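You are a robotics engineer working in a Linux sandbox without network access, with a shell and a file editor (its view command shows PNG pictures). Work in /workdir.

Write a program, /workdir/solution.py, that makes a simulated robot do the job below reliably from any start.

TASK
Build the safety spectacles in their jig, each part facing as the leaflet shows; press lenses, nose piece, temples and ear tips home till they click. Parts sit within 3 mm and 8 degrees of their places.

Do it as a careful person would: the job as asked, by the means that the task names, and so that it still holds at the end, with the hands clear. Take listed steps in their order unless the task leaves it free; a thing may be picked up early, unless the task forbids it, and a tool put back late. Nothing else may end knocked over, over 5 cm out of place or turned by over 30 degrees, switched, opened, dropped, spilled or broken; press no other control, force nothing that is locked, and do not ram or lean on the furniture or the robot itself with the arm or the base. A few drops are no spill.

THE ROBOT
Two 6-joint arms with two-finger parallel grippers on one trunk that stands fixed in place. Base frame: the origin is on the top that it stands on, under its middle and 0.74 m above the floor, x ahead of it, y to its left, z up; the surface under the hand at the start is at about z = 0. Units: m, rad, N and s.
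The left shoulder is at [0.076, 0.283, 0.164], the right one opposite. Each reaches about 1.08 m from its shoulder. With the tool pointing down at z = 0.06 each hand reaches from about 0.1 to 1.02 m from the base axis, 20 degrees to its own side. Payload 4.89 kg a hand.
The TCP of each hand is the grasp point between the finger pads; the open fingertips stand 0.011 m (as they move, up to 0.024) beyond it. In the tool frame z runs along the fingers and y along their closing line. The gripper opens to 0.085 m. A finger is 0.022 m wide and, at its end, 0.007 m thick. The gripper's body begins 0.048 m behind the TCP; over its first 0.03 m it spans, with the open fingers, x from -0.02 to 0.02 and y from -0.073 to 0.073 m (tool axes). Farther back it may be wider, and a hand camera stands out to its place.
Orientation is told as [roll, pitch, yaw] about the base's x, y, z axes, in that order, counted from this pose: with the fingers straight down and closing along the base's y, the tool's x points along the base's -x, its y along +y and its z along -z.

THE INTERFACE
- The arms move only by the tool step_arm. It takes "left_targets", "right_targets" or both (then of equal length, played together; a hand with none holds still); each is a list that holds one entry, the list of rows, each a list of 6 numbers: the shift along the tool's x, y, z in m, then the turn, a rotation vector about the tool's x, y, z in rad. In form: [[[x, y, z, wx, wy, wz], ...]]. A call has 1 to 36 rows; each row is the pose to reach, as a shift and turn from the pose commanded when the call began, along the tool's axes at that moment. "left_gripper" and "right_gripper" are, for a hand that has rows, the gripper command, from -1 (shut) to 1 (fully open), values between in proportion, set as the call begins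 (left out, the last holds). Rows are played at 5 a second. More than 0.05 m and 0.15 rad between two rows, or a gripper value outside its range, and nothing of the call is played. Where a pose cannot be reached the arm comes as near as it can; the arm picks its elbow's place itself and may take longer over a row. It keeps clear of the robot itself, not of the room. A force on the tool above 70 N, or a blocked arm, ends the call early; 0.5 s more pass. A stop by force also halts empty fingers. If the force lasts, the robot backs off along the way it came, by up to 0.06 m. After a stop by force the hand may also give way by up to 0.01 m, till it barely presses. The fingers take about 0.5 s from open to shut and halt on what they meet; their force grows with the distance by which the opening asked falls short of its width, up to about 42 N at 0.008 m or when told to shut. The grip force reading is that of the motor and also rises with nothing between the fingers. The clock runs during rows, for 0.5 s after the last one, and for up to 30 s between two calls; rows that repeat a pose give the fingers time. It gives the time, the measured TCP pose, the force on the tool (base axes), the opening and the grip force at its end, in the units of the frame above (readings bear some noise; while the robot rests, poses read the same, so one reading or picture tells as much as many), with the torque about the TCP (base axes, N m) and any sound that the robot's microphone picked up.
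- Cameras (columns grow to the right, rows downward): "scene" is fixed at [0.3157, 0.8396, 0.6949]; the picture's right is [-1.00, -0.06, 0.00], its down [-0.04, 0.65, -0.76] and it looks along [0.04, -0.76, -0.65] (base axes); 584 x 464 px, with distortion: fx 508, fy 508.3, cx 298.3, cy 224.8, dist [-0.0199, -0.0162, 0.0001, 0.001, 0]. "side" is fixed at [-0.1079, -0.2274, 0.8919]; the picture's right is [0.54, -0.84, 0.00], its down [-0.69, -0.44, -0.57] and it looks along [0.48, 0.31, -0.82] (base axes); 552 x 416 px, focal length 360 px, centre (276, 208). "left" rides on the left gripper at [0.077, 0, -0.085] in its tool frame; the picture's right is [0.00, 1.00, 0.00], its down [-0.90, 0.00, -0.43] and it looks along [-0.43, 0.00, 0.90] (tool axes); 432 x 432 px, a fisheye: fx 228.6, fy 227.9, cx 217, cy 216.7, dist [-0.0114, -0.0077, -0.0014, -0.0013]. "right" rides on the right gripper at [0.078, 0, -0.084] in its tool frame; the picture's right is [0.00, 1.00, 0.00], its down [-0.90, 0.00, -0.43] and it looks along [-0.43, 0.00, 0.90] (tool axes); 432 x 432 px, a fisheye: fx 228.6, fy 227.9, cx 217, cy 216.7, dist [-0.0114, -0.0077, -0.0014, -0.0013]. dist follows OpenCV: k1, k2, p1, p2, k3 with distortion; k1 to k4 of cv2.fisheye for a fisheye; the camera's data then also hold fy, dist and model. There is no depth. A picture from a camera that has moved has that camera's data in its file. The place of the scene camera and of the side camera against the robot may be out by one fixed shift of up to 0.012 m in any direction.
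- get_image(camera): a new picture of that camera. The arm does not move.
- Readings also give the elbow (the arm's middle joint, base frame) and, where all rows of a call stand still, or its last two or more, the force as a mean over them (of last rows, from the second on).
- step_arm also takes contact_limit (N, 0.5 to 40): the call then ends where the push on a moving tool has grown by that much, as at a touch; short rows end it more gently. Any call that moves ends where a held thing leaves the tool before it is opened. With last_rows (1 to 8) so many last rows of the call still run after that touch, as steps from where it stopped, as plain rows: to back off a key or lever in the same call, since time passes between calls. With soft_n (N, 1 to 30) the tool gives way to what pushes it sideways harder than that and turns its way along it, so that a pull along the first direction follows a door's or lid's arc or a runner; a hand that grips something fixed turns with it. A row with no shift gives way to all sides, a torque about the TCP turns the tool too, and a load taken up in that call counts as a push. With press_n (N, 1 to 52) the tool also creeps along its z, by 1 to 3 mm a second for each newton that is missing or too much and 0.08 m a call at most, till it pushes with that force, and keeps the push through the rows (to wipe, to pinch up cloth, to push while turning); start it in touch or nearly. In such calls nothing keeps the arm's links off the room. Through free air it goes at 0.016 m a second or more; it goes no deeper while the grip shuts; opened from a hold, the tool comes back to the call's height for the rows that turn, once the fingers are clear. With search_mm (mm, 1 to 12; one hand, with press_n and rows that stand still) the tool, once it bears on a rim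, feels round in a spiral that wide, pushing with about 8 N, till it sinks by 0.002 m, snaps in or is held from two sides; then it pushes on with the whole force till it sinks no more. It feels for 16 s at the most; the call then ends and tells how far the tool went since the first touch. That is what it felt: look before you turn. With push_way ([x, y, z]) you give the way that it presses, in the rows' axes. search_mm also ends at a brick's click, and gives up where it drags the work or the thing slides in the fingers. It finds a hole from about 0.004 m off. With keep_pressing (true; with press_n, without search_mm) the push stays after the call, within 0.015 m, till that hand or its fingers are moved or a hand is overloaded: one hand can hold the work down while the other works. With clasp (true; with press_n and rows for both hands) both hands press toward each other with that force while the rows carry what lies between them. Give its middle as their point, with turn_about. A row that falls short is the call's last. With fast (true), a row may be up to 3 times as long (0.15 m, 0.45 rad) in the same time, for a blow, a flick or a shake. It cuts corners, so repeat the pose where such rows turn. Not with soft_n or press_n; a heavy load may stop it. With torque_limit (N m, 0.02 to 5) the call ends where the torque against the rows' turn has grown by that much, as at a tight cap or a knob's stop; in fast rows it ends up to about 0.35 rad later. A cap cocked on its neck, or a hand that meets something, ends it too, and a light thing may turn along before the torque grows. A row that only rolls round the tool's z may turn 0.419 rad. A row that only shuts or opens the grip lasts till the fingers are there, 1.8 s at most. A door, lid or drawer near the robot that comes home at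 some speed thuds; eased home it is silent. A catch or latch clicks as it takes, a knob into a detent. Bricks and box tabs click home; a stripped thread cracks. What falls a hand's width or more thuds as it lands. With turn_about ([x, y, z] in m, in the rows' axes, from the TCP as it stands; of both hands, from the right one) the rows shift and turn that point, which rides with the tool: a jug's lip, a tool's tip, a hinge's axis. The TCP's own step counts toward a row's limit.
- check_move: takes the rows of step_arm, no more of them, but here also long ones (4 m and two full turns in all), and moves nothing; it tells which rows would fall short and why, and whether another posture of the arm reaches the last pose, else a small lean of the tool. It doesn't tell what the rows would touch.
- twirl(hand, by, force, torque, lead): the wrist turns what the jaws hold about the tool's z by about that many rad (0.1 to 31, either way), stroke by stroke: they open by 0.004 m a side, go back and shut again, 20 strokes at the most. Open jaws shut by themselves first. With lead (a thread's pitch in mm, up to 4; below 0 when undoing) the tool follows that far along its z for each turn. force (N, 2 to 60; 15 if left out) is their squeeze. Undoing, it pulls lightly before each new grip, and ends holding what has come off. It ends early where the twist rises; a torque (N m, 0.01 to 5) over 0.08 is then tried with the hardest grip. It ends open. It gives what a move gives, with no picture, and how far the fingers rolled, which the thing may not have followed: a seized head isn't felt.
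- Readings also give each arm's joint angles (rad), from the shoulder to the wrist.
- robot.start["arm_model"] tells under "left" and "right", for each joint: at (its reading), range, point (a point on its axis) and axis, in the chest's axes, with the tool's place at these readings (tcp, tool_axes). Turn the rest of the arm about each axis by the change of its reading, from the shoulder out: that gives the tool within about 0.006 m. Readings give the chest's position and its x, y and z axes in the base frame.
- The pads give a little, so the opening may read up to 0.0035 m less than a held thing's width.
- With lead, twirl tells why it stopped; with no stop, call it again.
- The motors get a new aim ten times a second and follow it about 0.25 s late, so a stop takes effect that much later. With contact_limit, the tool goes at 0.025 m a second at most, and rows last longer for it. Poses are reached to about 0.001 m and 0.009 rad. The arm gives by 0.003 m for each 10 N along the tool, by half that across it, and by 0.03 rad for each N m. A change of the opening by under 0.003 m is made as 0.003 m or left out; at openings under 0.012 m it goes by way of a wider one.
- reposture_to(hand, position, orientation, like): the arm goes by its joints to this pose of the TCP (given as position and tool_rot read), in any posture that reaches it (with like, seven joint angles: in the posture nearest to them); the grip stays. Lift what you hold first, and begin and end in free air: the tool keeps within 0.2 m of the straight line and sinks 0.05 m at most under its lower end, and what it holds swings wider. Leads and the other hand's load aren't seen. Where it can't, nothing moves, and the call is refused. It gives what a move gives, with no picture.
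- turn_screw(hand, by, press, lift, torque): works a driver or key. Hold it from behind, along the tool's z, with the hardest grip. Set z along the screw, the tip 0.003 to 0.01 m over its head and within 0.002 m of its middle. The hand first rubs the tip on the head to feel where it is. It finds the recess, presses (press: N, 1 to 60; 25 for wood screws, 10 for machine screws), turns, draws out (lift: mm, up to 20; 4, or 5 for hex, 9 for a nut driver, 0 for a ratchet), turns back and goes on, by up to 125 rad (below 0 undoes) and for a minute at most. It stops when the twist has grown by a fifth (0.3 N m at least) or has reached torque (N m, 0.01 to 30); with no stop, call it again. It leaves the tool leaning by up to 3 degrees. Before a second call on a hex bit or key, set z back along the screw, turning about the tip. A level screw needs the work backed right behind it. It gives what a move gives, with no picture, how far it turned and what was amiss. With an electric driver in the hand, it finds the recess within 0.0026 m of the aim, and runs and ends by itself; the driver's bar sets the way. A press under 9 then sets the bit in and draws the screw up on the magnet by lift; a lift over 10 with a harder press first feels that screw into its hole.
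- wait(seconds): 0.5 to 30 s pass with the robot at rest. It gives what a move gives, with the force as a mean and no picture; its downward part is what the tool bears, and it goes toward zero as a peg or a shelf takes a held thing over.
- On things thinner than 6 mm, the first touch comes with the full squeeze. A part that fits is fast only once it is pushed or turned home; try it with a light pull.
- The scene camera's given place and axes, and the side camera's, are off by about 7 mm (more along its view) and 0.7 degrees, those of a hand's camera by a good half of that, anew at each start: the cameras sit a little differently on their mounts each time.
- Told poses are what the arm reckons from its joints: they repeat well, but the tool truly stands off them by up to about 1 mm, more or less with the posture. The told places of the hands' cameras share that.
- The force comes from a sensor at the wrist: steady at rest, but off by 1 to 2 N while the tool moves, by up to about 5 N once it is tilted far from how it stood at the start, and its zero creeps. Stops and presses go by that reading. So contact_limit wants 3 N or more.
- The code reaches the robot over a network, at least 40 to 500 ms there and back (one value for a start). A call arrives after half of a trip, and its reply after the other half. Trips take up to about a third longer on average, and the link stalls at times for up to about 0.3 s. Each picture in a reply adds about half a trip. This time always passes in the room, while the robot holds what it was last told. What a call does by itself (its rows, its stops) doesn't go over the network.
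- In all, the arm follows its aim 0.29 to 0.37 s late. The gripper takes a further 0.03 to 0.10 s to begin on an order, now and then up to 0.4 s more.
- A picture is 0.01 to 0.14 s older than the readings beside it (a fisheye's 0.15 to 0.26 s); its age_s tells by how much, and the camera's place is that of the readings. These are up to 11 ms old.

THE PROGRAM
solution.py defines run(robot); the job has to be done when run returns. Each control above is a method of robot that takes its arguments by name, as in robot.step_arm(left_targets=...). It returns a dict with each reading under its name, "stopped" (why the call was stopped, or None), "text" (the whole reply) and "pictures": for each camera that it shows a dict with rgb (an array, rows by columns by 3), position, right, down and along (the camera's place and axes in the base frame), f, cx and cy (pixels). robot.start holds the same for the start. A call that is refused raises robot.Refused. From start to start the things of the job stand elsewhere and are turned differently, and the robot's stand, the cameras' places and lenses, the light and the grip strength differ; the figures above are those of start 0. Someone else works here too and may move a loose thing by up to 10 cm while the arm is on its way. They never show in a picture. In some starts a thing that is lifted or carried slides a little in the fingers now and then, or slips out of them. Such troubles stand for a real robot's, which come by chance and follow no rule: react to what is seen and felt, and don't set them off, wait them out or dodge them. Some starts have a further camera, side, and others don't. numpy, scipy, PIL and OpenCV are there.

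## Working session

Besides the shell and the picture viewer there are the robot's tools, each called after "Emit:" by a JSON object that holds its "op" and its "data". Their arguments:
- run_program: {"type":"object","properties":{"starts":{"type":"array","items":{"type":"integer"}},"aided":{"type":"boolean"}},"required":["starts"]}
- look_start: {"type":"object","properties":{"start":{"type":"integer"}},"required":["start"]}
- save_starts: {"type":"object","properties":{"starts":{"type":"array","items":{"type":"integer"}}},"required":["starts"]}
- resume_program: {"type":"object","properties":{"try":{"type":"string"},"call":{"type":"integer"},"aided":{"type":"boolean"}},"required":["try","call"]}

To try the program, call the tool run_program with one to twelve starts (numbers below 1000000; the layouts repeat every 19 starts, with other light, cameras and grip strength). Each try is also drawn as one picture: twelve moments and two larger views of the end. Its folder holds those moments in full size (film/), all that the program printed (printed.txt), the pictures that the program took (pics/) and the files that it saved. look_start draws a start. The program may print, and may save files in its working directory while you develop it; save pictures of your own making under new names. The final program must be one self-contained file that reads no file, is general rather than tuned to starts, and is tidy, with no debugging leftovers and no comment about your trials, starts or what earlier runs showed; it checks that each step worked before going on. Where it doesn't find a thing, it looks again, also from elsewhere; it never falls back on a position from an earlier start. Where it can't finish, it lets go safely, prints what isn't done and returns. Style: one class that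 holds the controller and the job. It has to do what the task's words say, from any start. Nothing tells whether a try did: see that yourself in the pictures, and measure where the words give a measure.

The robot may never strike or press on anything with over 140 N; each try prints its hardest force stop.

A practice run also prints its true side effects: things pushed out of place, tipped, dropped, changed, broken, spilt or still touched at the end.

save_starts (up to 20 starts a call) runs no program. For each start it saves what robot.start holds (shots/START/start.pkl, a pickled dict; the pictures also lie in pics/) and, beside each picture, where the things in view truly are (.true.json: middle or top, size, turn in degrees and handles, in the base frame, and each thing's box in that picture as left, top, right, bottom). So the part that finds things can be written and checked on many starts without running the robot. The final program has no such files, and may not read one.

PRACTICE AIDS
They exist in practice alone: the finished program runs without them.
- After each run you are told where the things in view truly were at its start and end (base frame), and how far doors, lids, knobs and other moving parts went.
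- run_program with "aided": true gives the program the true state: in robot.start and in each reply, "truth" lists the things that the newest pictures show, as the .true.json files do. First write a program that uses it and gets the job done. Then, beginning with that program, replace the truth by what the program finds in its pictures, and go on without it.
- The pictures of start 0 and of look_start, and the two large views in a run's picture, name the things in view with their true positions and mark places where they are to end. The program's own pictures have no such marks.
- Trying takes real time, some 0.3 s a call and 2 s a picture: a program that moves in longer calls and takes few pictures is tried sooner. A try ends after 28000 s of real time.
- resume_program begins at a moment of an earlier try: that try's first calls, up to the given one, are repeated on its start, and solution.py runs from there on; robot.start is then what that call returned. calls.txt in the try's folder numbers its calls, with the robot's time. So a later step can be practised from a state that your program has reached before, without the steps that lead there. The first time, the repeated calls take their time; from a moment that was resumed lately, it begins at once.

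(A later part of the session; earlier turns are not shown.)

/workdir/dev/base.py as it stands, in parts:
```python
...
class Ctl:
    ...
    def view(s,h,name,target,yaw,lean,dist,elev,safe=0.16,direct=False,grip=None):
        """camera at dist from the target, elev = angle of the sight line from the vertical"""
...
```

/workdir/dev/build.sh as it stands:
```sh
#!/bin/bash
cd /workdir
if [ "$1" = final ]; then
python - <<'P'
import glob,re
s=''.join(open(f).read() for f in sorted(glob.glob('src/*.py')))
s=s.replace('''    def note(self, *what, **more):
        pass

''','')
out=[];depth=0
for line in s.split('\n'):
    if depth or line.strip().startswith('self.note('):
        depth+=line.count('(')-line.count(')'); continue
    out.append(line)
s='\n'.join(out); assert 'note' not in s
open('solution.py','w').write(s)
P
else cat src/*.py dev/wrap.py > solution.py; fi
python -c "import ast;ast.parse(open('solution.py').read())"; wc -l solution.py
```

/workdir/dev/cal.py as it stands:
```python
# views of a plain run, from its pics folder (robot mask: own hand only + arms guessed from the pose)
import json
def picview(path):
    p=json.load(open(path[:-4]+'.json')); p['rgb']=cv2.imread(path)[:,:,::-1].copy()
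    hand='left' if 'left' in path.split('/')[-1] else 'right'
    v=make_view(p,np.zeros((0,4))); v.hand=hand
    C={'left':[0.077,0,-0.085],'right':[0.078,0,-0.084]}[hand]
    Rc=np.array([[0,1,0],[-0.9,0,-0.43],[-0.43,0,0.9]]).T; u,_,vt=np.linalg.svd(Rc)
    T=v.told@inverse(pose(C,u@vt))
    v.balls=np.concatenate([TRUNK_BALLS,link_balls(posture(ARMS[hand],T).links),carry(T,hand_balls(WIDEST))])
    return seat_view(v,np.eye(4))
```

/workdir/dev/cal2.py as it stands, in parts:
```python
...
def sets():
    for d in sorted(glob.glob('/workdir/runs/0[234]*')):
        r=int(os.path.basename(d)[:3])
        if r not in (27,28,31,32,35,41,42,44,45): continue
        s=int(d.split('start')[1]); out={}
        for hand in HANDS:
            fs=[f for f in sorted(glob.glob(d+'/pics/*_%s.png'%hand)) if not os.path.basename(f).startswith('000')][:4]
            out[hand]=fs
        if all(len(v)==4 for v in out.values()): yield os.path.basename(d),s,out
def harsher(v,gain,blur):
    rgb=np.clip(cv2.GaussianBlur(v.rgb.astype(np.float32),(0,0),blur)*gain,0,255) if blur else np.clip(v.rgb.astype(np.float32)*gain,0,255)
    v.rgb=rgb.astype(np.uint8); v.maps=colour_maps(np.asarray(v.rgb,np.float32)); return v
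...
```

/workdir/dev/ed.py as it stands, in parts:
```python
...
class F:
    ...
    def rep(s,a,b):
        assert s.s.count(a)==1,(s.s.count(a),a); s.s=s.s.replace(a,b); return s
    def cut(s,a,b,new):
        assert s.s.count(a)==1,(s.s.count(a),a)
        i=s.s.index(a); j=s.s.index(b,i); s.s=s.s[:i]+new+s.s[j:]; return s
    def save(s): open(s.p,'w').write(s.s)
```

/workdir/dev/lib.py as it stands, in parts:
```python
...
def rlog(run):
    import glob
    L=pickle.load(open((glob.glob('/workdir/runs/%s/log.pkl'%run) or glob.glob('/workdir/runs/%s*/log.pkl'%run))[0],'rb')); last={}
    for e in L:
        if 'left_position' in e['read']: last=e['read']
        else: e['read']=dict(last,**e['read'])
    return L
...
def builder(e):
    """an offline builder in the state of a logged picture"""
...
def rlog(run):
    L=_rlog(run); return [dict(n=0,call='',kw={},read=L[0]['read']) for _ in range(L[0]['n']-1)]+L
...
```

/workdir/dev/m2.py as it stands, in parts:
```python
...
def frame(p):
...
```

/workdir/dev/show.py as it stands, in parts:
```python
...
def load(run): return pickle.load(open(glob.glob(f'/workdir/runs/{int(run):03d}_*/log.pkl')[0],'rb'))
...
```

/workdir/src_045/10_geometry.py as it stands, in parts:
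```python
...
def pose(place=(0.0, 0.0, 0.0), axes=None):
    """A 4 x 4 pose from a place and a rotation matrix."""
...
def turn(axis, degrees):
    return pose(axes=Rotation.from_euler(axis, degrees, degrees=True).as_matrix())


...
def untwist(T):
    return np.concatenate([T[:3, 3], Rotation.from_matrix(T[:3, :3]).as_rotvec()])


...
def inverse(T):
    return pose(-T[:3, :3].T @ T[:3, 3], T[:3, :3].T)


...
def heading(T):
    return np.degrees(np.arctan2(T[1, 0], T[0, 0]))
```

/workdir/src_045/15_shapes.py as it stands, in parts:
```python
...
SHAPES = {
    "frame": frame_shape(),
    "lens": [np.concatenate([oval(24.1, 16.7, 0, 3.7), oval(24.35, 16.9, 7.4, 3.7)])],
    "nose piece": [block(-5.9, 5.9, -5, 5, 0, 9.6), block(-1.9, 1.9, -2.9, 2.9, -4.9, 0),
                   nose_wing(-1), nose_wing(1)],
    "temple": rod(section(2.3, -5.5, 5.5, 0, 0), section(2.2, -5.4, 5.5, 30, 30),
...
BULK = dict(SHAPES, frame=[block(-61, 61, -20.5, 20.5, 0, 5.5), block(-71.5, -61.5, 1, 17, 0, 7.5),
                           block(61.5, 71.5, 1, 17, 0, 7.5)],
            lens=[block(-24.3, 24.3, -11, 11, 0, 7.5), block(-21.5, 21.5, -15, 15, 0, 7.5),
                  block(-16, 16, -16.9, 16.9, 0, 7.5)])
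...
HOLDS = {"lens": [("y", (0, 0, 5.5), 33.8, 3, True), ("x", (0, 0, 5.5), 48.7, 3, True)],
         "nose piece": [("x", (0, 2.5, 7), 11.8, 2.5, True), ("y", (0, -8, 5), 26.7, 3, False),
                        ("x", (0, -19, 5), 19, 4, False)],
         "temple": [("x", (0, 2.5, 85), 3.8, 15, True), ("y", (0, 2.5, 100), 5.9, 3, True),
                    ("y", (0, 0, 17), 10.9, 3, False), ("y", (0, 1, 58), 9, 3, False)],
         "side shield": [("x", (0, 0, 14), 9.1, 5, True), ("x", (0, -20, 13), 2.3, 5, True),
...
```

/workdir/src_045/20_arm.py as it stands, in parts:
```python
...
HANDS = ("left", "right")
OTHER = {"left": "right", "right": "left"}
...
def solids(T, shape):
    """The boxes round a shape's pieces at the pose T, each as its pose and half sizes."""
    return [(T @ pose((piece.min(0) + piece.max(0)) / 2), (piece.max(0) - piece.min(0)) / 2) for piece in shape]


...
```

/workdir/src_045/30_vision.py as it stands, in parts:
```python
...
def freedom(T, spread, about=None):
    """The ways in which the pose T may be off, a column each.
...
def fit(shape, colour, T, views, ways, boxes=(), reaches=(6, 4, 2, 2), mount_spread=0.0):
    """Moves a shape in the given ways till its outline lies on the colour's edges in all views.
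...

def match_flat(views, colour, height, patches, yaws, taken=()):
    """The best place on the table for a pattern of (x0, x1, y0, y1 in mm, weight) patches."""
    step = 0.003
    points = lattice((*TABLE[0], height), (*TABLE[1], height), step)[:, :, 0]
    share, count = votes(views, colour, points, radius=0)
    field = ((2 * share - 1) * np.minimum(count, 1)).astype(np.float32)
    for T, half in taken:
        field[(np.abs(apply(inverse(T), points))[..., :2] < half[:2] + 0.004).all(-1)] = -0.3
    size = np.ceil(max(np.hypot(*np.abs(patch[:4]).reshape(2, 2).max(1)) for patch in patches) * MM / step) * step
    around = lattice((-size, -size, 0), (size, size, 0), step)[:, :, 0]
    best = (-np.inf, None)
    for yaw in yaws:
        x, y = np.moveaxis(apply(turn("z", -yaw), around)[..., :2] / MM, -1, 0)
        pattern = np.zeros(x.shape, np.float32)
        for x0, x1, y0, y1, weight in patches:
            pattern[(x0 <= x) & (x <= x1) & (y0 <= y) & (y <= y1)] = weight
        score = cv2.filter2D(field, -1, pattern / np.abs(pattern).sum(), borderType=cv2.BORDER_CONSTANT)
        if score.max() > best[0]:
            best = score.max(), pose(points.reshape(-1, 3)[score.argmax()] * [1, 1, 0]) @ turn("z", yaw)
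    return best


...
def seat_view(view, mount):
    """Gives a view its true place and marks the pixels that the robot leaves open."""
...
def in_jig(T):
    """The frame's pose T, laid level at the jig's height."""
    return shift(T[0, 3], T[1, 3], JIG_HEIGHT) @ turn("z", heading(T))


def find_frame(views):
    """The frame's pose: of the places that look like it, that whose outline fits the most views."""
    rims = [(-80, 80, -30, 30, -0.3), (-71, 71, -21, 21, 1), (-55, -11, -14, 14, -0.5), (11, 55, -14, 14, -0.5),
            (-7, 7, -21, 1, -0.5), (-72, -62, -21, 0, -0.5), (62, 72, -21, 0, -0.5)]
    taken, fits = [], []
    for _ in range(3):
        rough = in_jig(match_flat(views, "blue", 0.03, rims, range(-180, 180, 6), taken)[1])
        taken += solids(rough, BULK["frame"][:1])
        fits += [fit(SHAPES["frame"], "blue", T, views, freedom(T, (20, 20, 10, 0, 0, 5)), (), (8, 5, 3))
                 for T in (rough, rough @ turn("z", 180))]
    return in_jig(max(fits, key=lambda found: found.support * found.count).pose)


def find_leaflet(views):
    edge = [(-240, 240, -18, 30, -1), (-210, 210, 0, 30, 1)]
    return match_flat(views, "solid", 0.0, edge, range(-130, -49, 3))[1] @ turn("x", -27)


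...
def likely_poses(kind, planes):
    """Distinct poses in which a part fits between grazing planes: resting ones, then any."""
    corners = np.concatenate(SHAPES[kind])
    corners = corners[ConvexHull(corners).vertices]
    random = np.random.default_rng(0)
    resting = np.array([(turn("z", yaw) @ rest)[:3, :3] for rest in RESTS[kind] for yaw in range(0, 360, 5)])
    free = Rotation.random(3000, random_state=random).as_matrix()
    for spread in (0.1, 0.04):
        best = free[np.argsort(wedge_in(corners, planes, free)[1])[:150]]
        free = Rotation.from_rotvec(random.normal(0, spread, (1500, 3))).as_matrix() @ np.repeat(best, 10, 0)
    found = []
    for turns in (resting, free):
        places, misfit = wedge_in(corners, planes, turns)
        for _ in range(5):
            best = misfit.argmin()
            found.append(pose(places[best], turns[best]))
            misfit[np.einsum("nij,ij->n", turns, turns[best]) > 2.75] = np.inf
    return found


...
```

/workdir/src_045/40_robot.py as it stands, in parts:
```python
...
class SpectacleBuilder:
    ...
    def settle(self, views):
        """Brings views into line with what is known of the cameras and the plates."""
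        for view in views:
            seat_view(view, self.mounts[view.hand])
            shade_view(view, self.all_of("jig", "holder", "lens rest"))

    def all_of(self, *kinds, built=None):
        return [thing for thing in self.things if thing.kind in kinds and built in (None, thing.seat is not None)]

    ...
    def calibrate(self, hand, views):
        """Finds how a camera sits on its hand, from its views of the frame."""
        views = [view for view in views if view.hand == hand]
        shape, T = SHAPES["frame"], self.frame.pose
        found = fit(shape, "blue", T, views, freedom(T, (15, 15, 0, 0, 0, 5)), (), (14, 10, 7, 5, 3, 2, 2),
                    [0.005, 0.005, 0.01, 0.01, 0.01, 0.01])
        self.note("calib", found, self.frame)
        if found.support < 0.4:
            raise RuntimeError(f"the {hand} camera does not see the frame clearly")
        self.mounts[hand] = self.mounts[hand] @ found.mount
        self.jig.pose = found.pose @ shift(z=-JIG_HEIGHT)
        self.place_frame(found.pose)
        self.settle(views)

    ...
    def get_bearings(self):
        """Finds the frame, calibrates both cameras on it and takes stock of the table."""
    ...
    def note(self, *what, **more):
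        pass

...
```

```bash
cd /workdir/dev && PYTHONPATH=$PYTHONPATH:. python - <<'E'
from ed import F
f=F('src/30_vision.py')
f.rep('''def match_flat(views, colour, height, patches, yaws, taken=()):
    """The best place on the table for a pattern of (x0, x1, y0, y1 in mm, weight) patches."""
''','''def match_flat(views, colour, height, patches, yaws, taken=(), unseen=0.5):
    """The best place on the table for a pattern of (x0, x1, y0, y1 in mm, weight) patches.

    Places that no view shows are taken to have the colour by the share unseen.
    """
''')
f.rep('field = ((2 * share - 1) * np.minimum(count, 1))','field = (2 * (share - unseen) * np.minimum(count, 1))')
f.cut('def find_frame(views):','def find_leaflet','''def find_frame(views):
    """A score and a pose for the frame: of the places that look like it, that whose outline fits the most views."""
    rims = [(-80, 80, -30, 30, -0.3), (-71, 71, -21, 21, 1), (-55, -11, -14, 14, -0.5), (11, 55, -14, 14, -0.5),
            (-7, 7, -21, 1, -0.5), (-72, -62, -21, 0, -0.5), (62, 72, -21, 0, -0.5)]
    taken, fits = [], []
    for _ in range(3):
        rough = in_jig(match_flat(views, "faint", 0.03, rims, range(-180, 180, 6), taken, unseen=0)[1])
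        taken += solids(rough, BULK["frame"][:1])
        fits += [fit(SHAPES["frame"], "striped", T, views, freedom(T, (20, 20, 10, 0, 0, 5)), (), (8, 5, 3))
                 for T in (rough, rough @ turn("z", 180))]
    return max(((found.support * found.count, in_jig(found.pose)) for found in fits), key=lambda one: one[0])


''')
f.save()
f=F('src/40_robot.py')
f.rep('found = fit(shape, "blue", T, views, freedom(T, (15, 15, 0, 0, 0, 5)), (), (14, 10, 7, 5, 3, 2, 2),','found = fit(shape, "striped", T, views, freedom(T, (15, 15, 0, 0, 0, 5)), (), (14, 10, 7, 5, 3, 2, 2),')
f.rep('''        for hand in HANDS:
            own = [view for view in views if view.hand == hand]
            self.frame.pose = find_frame(own)
            self.calibrate(hand, own)
''','''        found = {hand: find_frame([view for view in views if view.hand == hand]) for hand in HANDS}
        keener = max(HANDS, key=lambda hand: found[hand][0])
        self.frame.pose = found[keener][1]
        for hand in (keener, OTHER[keener]):
            self.calibrate(hand, views)
''')
f.save()
E
cat > cal3.py <<'E'
from cal2 import *
rims = [(-80, 80, -30, 30, -0.3), (-71, 71, -21, 21, 1), (-55, -11, -14, 14, -0.5), (11, 55, -14, 14, -0.5),
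        (-7, 7, -21, 1, -0.5), (-72, -62, -21, 0, -0.5), (62, 72, -21, 0, -0.5)]
SP=[0.005,0.005,0.01,0.01,0.01,0.01]
def cal(vs,T,col='striped'): return fit(SHAPES['frame'],col,T,vs,freedom(T,(15,15,0,0,0,5)),(),(14,10,7,5,3,2,2),SP)
part=int(sys.argv[1]); gain,blur=float(sys.argv[2]),float(sys.argv[3]); step=int(sys.argv[4])
for k,(name,s,fs) in enumerate(sets()):
    if k%step!=part and s!=1006: continue
    V={h:[harsher(picview(f),gain,blur) for f in fs[h]] for h in HANDS}; F={}; mar={}
    for h in HANDS:
        vs=V[h]; taken=[]; fits=[]; ro=[]
        for _ in range(3):
            sc,T=match_flat(vs,'faint',0.03,rims,range(-180,180,6),taken,unseen=0); rough=in_jig(T); taken+=solids(rough,BULK['frame'][:1]); ro.append(sc)
            fits+=[fit(SHAPES['frame'],'striped',T,vs,freedom(T,(20,20,10,0,0,5)),(),(8,5,3)) for T in (rough,rough@turn('z',180))]
        sc=[f.support*f.count for f in fits]; b=int(np.argmax(sc)); F[h]=(sc[b],in_jig(fits[b].pose))
        mar[h]='%d y%d r%.2f/%.2f flip %.2f other %.2f'%(b//2,heading(fits[b].pose),ro[0],ro[1],sc[b^1]/sc[b],max(x for i,x in enumerate(sc) if i//2!=b//2)/sc[b])
    keen=max(HANDS,key=lambda h:F[h][0]); T=F[keen][1]; o=[]
    for h in (keen,OTHER[keen]):
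        f=cal(V[h],T); T=f.pose; o.append(f)
    err=[np.round(((f.pose[:2,3]+.025)%.05-.025)*1000,1).tolist() for f in o]
    print(name,'sup %.2f %.2f'%(o[0].support,o[1].support),'yaw %.1f'%heading(T),err,'|',mar['left'],'|',mar['right'],flush=True)
E
export OMP_NUM_THREADS=1; (timeout 570 python cal3.py 0 1 0 2 > c3a.txt 2>&1 &) ; timeout 570 python cal3.py 1 1 0 2 > c3b.txt 2>&1; sleep 5; cat c3a.txt c3b.txt | wc -l; cat c3a.txt c3b.txt | sort -k4 -n | head -14; echo; cat c3a.txt c3b.txt | awk '{print $6}' | sort -n | sed -n '1,2p;$p'; cat c3a.txt c3b.txt | grep -o 'flip [0-9.]*' | sort | tail -4;  cat c3a.txt c3b.txt | grep -o 'other [0-9.]*' | sort | tail -4; cat c3a.txt c3b.txt | grep -o '| [0-9] y[-0-9]*' | sort | uniq -c
```

```text
109
027_start18 sup 0.81 0.71 yaw -90.0 [[-1.8, -0.7], [-1.2, -0.5]] | 0 y-89 r0.27/0.19 flip 0.76 other 0.09 | 0 y-89 r0.36/0.13 flip 0.79 other 0.04
031_start18 sup 0.81 0.71 yaw -90.0 [[-2.0, -0.5], [-1.5, -0.2]] | 0 y-89 r0.27/0.19 flip 0.78 other 0.09 | 0 y-89 r0.36/0.14 flip 0.76 other 0.05
042_start166 sup 0.91 0.76 yaw -90.1 [[0.7, -0.7], [1.4, 0.8]] | 0 y-89 r0.53/0.28 flip 0.83 other 0.06 | 0 y-90 r0.26/0.13 flip 0.79 other 0.22
027_start7 sup 0.85 0.80 yaw -90.2 [[0.3, -0.6], [1.1, -0.4]] | 0 y-90 r0.36/0.20 flip 0.78 other 0.09 | 0 y-89 r0.43/0.23 flip 0.81 other 0.19
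042_start171 sup 0.86 0.80 yaw -90.1 [[1.7, 0.6], [0.4, 4.6]] | 0 y-90 r0.34/0.16 flip 0.88 other 0.12 | 0 y-90 r0.42/0.14 flip 0.80 other 0.20
027_start13 sup 0.90 0.81 yaw -90.4 [[0.9, 1.3], [1.2, 1.3]] | 0 y-90 r0.43/0.18 flip 0.78 other 0.07 | 0 y-89 r0.40/0.14 flip 0.89 other 0.21
028_start0 sup 0.95 0.81 yaw -90.0 [[-0.3, -1.0], [-0.1, -0.7]] | 0 y-89 r0.53/0.18 flip 0.79 other 0.08 | 0 y-90 r0.43/0.13 flip 0.87 other 0.08
028_start7 sup 0.84 0.81 yaw -90.2 [[0.3, -0.6], [1.2, -0.9]] | 0 y-89 r0.35/0.20 flip 0.77 other 0.09 | 0 y-89 r0.43/0.23 flip 0.82 other 0.19
032_start132 sup 0.89 0.81 yaw -89.9 [[0.1, 0.6], [-1.1, 0.9]] | 0 y-89 r0.42/0.19 flip 0.87 other 0.08 | 0 y-89 r0.29/0.12 flip 0.85 other 0.06
035_start133 sup 0.96 0.81 yaw -90.0 [[-0.8, 0.9], [-1.4, 0.6]] | 0 y-90 r0.33/0.20 flip 0.79 other 0.07 | 0 y-90 r0.35/0.14 flip 0.83 other 0.07
045_start1006 sup 0.90 0.81 yaw -90.0 [[-0.6, -1.5], [0.9, -0.3]] | 0 y-89 r0.37/0.21 flip 0.88 other 0.09 | 0 y-89 r0.20/0.16 flip 0.78 other 0.05
045_start1006 sup 0.90 0.81 yaw -90.0 [[-0.6, -1.5], [0.9, -0.3]] | 0 y-89 r0.37/0.21 flip 0.88 other 0.09 | 0 y-89 r0.20/0.16 flip 0.78 other 0.05
031_start7 sup 0.85 0.82 yaw -90.3 [[0.3, -0.6], [1.2, -0.3]] | 0 y-89 r0.35/0.20 flip 0.82 other 0.08 | 0 y-89 r0.43/0.22 flip 0.82 other 0.18
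035_start151 sup 0.89 0.82 yaw -90.0 [[-0.9, -0.5], [-1.2, -1.4]] | 0 y-90 r0.41/0.21 flip 0.80 other 0.09 | 0 y-89 r0.29/0.13 flip 0.80 other 0.05

-90.4
-90.4
-89.8
flip 0.93
flip 0.94
flip 0.94
flip 0.96
other 0.31
other 0.82
other 0.90
other 0.98
     96 | 0 y-89
    116 | 0 y-90
      3 | 1 y-89
      2 | 1 y-90
      1 | 2 y-89
```

```bash
cd /workdir/dev && cat c3a.txt c3b.txt | grep 'flip 0.9[2-9]\|other 0.[4-9]\|| [12] y'; cat > cal4.py <<'E'
from cal2 import *
SP=[0.005,0.005,0.01,0.01,0.01,0.01]
def cal(vs,T,col='striped'): return fit(SHAPES['frame'],col,T,vs,freedom(T,(15,15,0,0,0,5)),(),(14,10,7,5,3,2,2),SP)
C={(r[0],r[2]):r for r in pickle.load(open('cal2.pkl','rb'))}
part=int(sys.argv[1])
for k,(name,s,fs) in enumerate(sets()):
    if k%2!=part or s==1006: continue
    for h in HANDS:
        fs=[f for f in sorted(glob.glob('/workdir/runs/%s/pics/*_%s.png'%(name,h))) if not os.path.basename(f).startswith('000')][:8]
        vs=[picview(f) for f in fs]; T=C[name,h][3]; out=[]; M={}
        for col in ('blue','striped'):
            for v in vs: seat_view(v,np.eye(4))
            a,b=cal(vs[:4],T,col),cal(vs[:4],T@turn('z',180),col)
            for v in vs: seat_view(v,a.mount)
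            c,d=cal(vs,a.pose,col),cal(vs,a.pose@turn('z',180),col); M[col]=(a.mount@c.mount,c.pose)
            out.append('%s far %.2f %.2f close %.2f %.2f'%(col,a.support,b.support/a.support,c.support,d.support/c.support))
        print(name,h,*out,'d',*np.round(untwist(inverse(M['blue'][0])@M['striped'][0])*1000,2),'p',*np.round((M['blue'][1]-M['striped'][1])[:2,3]*1000,2),flush=True)
E
export OMP_NUM_THREADS=1; (timeout 570 python cal4.py 0 > c4a.txt 2>&1 &) ; timeout 570 python cal4.py 1 > c4b.txt 2>&1; sleep 8; cat c4a.txt c4b.txt > c4.txt; python - <<'E'
import numpy as np
L=[l.split() for l in open('c4.txt')]; print(len(L)); 
for i,n in ((4,'blue far sup'),(5,'blue far flip'),(7,'blue close sup'),(8,'blue close flip'),(11,'str far sup'),(12,'str far flip'),(14,'str close sup'),(15,'str close flip')):
    print(n,np.percentile([float(l[i]) for l in L],[0,5,50,95,100]))
D=np.array([[float(x) for x in l[17:23]+l[24:26]] for l in L]); print(D.mean(0).round(2),D.std(0).round(2),np.abs(D).max(0))
E
```

```text
032_start124 sup 0.93 0.87 yaw -90.2 [[0.8, -0.6], [1.5, -0.2]] | 0 y-90 r0.47/0.20 flip 0.78 other 0.08 | 0 y-90 r0.37/0.14 flip 0.93 other 0.13
035_start145 sup 0.91 0.89 yaw -90.1 [[-0.3, -1.3], [0.5, -1.9]] | 0 y-89 r0.50/0.22 flip 0.79 other 0.06 | 1 y-90 r0.27/0.15 flip 0.87 other 0.90
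044_start193 sup 0.89 0.91 yaw -90.0 [[-1.2, -0.7], [-0.4, -0.9]] | 0 y-89 r0.27/0.17 flip 0.84 other 0.08 | 0 y-89 r0.32/0.14 flip 0.96 other 0.04
027_start9 sup 0.83 0.90 yaw -90.0 [[-0.3, -0.8], [0.8, -0.2]] | 1 y-89 r0.29/0.28 flip 0.76 other 0.07 | 0 y-90 r0.48/0.15 flip 0.81 other 0.11
028_start9 sup 0.82 0.90 yaw -90.1 [[-0.3, -0.8], [1.0, -0.2]] | 1 y-89 r0.29/0.28 flip 0.81 other 0.06 | 0 y-90 r0.48/0.15 flip 0.81 other 0.10
035_start147 sup 0.88 0.84 yaw -90.0 [[-0.3, -0.4], [-0.7, -0.4]] | 0 y-90 r0.35/0.23 flip 0.84 other 0.06 | 0 y-90 r0.34/0.15 flip 0.92 other 0.13
041_start156 sup 0.94 0.90 yaw -89.8 [[-0.0, -0.4], [-0.2, -0.6]] | 0 y-90 r0.42/0.19 flip 0.82 other 0.09 | 0 y-89 r0.32/0.16 flip 0.93 other 0.16
042_start163 sup 0.93 0.87 yaw -90.0 [[0.6, 0.5], [0.5, 1.4]] | 0 y-90 r0.41/0.24 flip 0.85 other 0.08 | 1 y-90 r0.25/0.15 flip 0.85 other 0.82
044_start196 sup 0.93 0.88 yaw -90.1 [[0.7, -0.6], [1.3, -0.9]] | 0 y-90 r0.48/0.17 flip 0.84 other 0.11 | 2 y-89 r0.33/0.15 flip 0.82 other 0.98
044_start198 sup 0.93 0.90 yaw -90.0 [[-0.5, -0.2], [-1.0, -0.7]] | 1 y-89 r0.33/0.31 flip 0.81 other 0.13 | 0 y-89 r0.45/0.18 flip 0.86 other 0.10
044_start200 sup 0.89 0.87 yaw -90.1 [[-0.0, -0.1], [0.8, 0.6]] | 0 y-89 r0.47/0.18 flip 0.86 other 0.08 | 0 y-90 r0.34/0.15 flip 0.94 other 0.05
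045_start1007 sup 0.94 0.87 yaw -90.1 [[0.5, 0.0], [0.9, 0.2]] | 0 y-90 r0.47/0.17 flip 0.76 other 0.06 | 0 y-89 r0.42/0.14 flip 0.94 other 0.08
214
blue far sup [0.45 0.56 0.79 0.91 0.94]
blue far flip [0.63   0.7365 0.79   0.83   0.86  ]
blue close sup [0.55 0.74 0.81 0.84 0.86]
blue close flip [0.73 0.73 0.75 0.76 0.8 ]
str far sup [0.71 0.81 0.9  0.94 0.96]
str far flip [0.76 0.78 0.8  0.84 0.86]
str close sup [0.8  0.81 0.84 0.88 0.91]
str close flip [0.73 0.74 0.75 0.77 0.8 ]
[-0.01 -0.    0.03  0.03  0.03 -0.08 -0.   -0.  ] [0.07 0.03 0.03 0.21 0.25 0.2  0.01 0.01] [0.97 0.16 0.23 0.75 2.18 0.66 0.07 0.11]
```

```bash
cd /workdir/dev && PYTHONPATH=$PYTHONPATH:. python - <<'E'
from ed import F
f=F('src/30_vision.py')
f.rep('''    """A score and a pose for the frame: of the places that look like it, that whose outline fits the most views."""
''','''    """A score and a pose, perhaps half a turn off, for the place at which the frame's outline fits the most views."""
''')
f.rep('''    for _ in range(3):
        rough = in_jig(''','''    for _ in range(5):
        rough = in_jig(''')
f.rep('''        fits += [fit(SHAPES["frame"], "striped", T, views, freedom(T, (20, 20, 10, 0, 0, 5)), (), (8, 5, 3))
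                 for T in (rough, rough @ turn("z", 180))]
''','''        fits.append(fit(SHAPES["frame"], "striped", rough, views, freedom(rough, (20, 20, 10, 0, 0, 5)), (), (8, 5, 3)))
''')
f.save()
f=F('src/40_robot.py')
f.cut('''        """Finds how a camera sits on its hand, from its views of the frame."""''','''        self.note("calib"''','''        """Finds how a camera sits on its hand and which way round the frame lies, from its views of the frame."""
        views = [view for view in views if view.hand == hand]
        found = max((fit(SHAPES["frame"], "striped", T, views, freedom(T, (15, 15, 0, 0, 0, 5)), (),
                         (14, 10, 7, 5, 3, 2, 2), [0.005, 0.005, 0.01, 0.01, 0.01, 0.01])
                     for T in (self.frame.pose, self.frame.pose @ turn("z", 180))), key=lambda one: one.support)
''')
f.save()
E
cat > cal5.py <<'E'
from cal2 import *
part=int(sys.argv[1]); gain,blur=float(sys.argv[2]),float(sys.argv[3]); step=int(sys.argv[4])
e=rlog('044_start193')[0]
for k,(name,s,fs) in enumerate(sets()):
    if k%step!=part and s!=1006: continue
    b=builder(dict(e,things=[],mounts={h:np.eye(4) for h in HANDS},clutter=[]))
    views=[harsher(picview(f),gain,blur) for h in HANDS for f in fs[h]]; b.settle(views)
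    b.overview=lambda:views; sup=[]
    b.note=lambda tag,a=None,*r,**k:sup.append(round(float(a.support),2))
    class Done(Exception): pass
    def stop(v): raise Done
    real=b.take_stock; b.take_stock=stop
    try: b.get_bearings()
    except Done: pass
    except Exception as x: print(name,'FAIL',x,sup); continue
    T=b.frame.pose; out=''
    if len(sys.argv)>5:
        real(views); out=' '.join('%s:%.2f'%(t.kind[:2],t.score) for t in b.things if t.kind in HOLDS)+' N%d'%len(b.all_of(*HOLDS))
    print(name,*sup,'yaw %.1f'%heading(T),np.round(((T[:2,3]+.025)%.05-.025)*1000,1).tolist(),out,flush=True)
E
export OMP_NUM_THREADS=1; (timeout 570 python cal5.py 0 1.15 0.7 2 > c5a.txt 2>&1 &) ; timeout 570 python cal5.py 1 0.6 0.7 2 > c5b.txt 2>&1; sleep 8; for f in c5a.txt c5b.txt; do wc -l $f; grep FAIL $f; sort -k3 -n $f | head -6; awk '{print $5}' $f | sort -n | sed -n '1,2p;$p'; done
```

```text
12 c5a.txt
                                      ~~~~~~~~~~~~^^^^^^^^^^^^^^^^^^^^
                       ~~~~~~~~~^^^^^^
    axes = Rotation.from_euler("xyz", self.reading[hand + "_tool_rot"]).as_matrix()
    b=SpectacleBuilder(SimpleNamespace(start=start))
    b=builder(dict(e,things=[],mounts={h:np.eye(4) for h in HANDS},clutter=[]))
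    self.aims = {hand: self.tool(hand) for hand in HANDS}


last):
12 c5b.txt
                                      ~~~~~~~~~~~~^^^^^^^^^^^^^^^^^^^^
                       ~~~~~~~~~^^^^^^
    axes = Rotation.from_euler("xyz", self.reading[hand + "_tool_rot"]).as_matrix()
    b=SpectacleBuilder(SimpleNamespace(start=start))
    b=builder(dict(e,things=[],mounts={h:np.eye(4) for h in HANDS},clutter=[]))
    self.aims = {hand: self.tool(hand) for hand in HANDS}


last):
```

```bash
cd /workdir/dev && sed -i "s/e=rlog('044_start193')\[0\]/e=rlog('044_start193')[1]/" cal5.py
export OMP_NUM_THREADS=1; (timeout 570 python cal5.py 0 1.15 0.7 2 > c5a.txt 2>&1 &) ; timeout 570 python cal5.py 1 0.6 0.7 2 > c5b.txt 2>&1; sleep 8; for f in c5a.txt c5b.txt; do wc -l $f; grep FAIL $f; sort -k3 -n $f | head -6; awk '{print $5}' $f | sort -n | sed -n '1,2p;$p'; done
```

```text
54 c5a.txt
027_start18 0.73 0.61 yaw -90.0 [-1.1, -0.4] 
045_start1006 0.85 0.66 yaw -90.0 [0.9, -0.3] 
027_start7 0.77 0.7 yaw -89.9 [0.9, -0.9] 
041_start165 0.92 0.73 yaw -89.8 [0.2, -0.4] 
035_start133 0.94 0.75 yaw -90.1 [-0.7, -1.0] 
028_start13 0.78 0.76 yaw -90.3 [1.0, 1.8] 
-90.3
-90.3
-89.7
55 c5b.txt
031_start18 0.75 0.65 yaw -90.0 [-1.5, -0.3] 
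042_start166 0.89 0.69 yaw -90.1 [1.4, 0.8] 
031_start7 0.78 0.7 yaw -90.2 [1.2, -0.8] 
028_start7 0.76 0.72 yaw -90.3 [1.4, -1.3] 
032_start132 0.87 0.74 yaw -89.9 [-1.1, 1.0] 
027_start9 0.88 0.75 yaw -89.9 [-0.3, -0.8] 
-90.4
-90.3
-89.9
```

```bash
cd /workdir && dev/build.sh && cat dev/nt.sh dev/nq.sh
```

```text
2144 solution.py
#!/bin/bash
# nt.sh RUN [from] [to]: short notes
awk -v a=${2:-0} -v b=${3:-99999} '{n=($1 ~ /^[0-9]+$/)?$1:($2=="TEST"?$3:$2); if(n+0>=a && n+0<=b) print}' /workdir/runs/$1/notes.txt | grep -v -E "\['head pan[^']*'\]| there | calib | slid | grip | frame sup 0.[3-9]| temple sup" | cut -c1-${W:-170}
#!/bin/bash
# nq.sh RUN a b: terse notes
./nt.sh "$@" | grep -v -E " stock | still | shield sup| slide " | awk '/ peck /{p=p" "$8; next} /SLID/{s++; if(s>2) next} !/SLID/{s=0} {if(p)print "   pecks"p; p=""; print}' | sed 's/  */ /g' | cut -c1-${W:-120}
```

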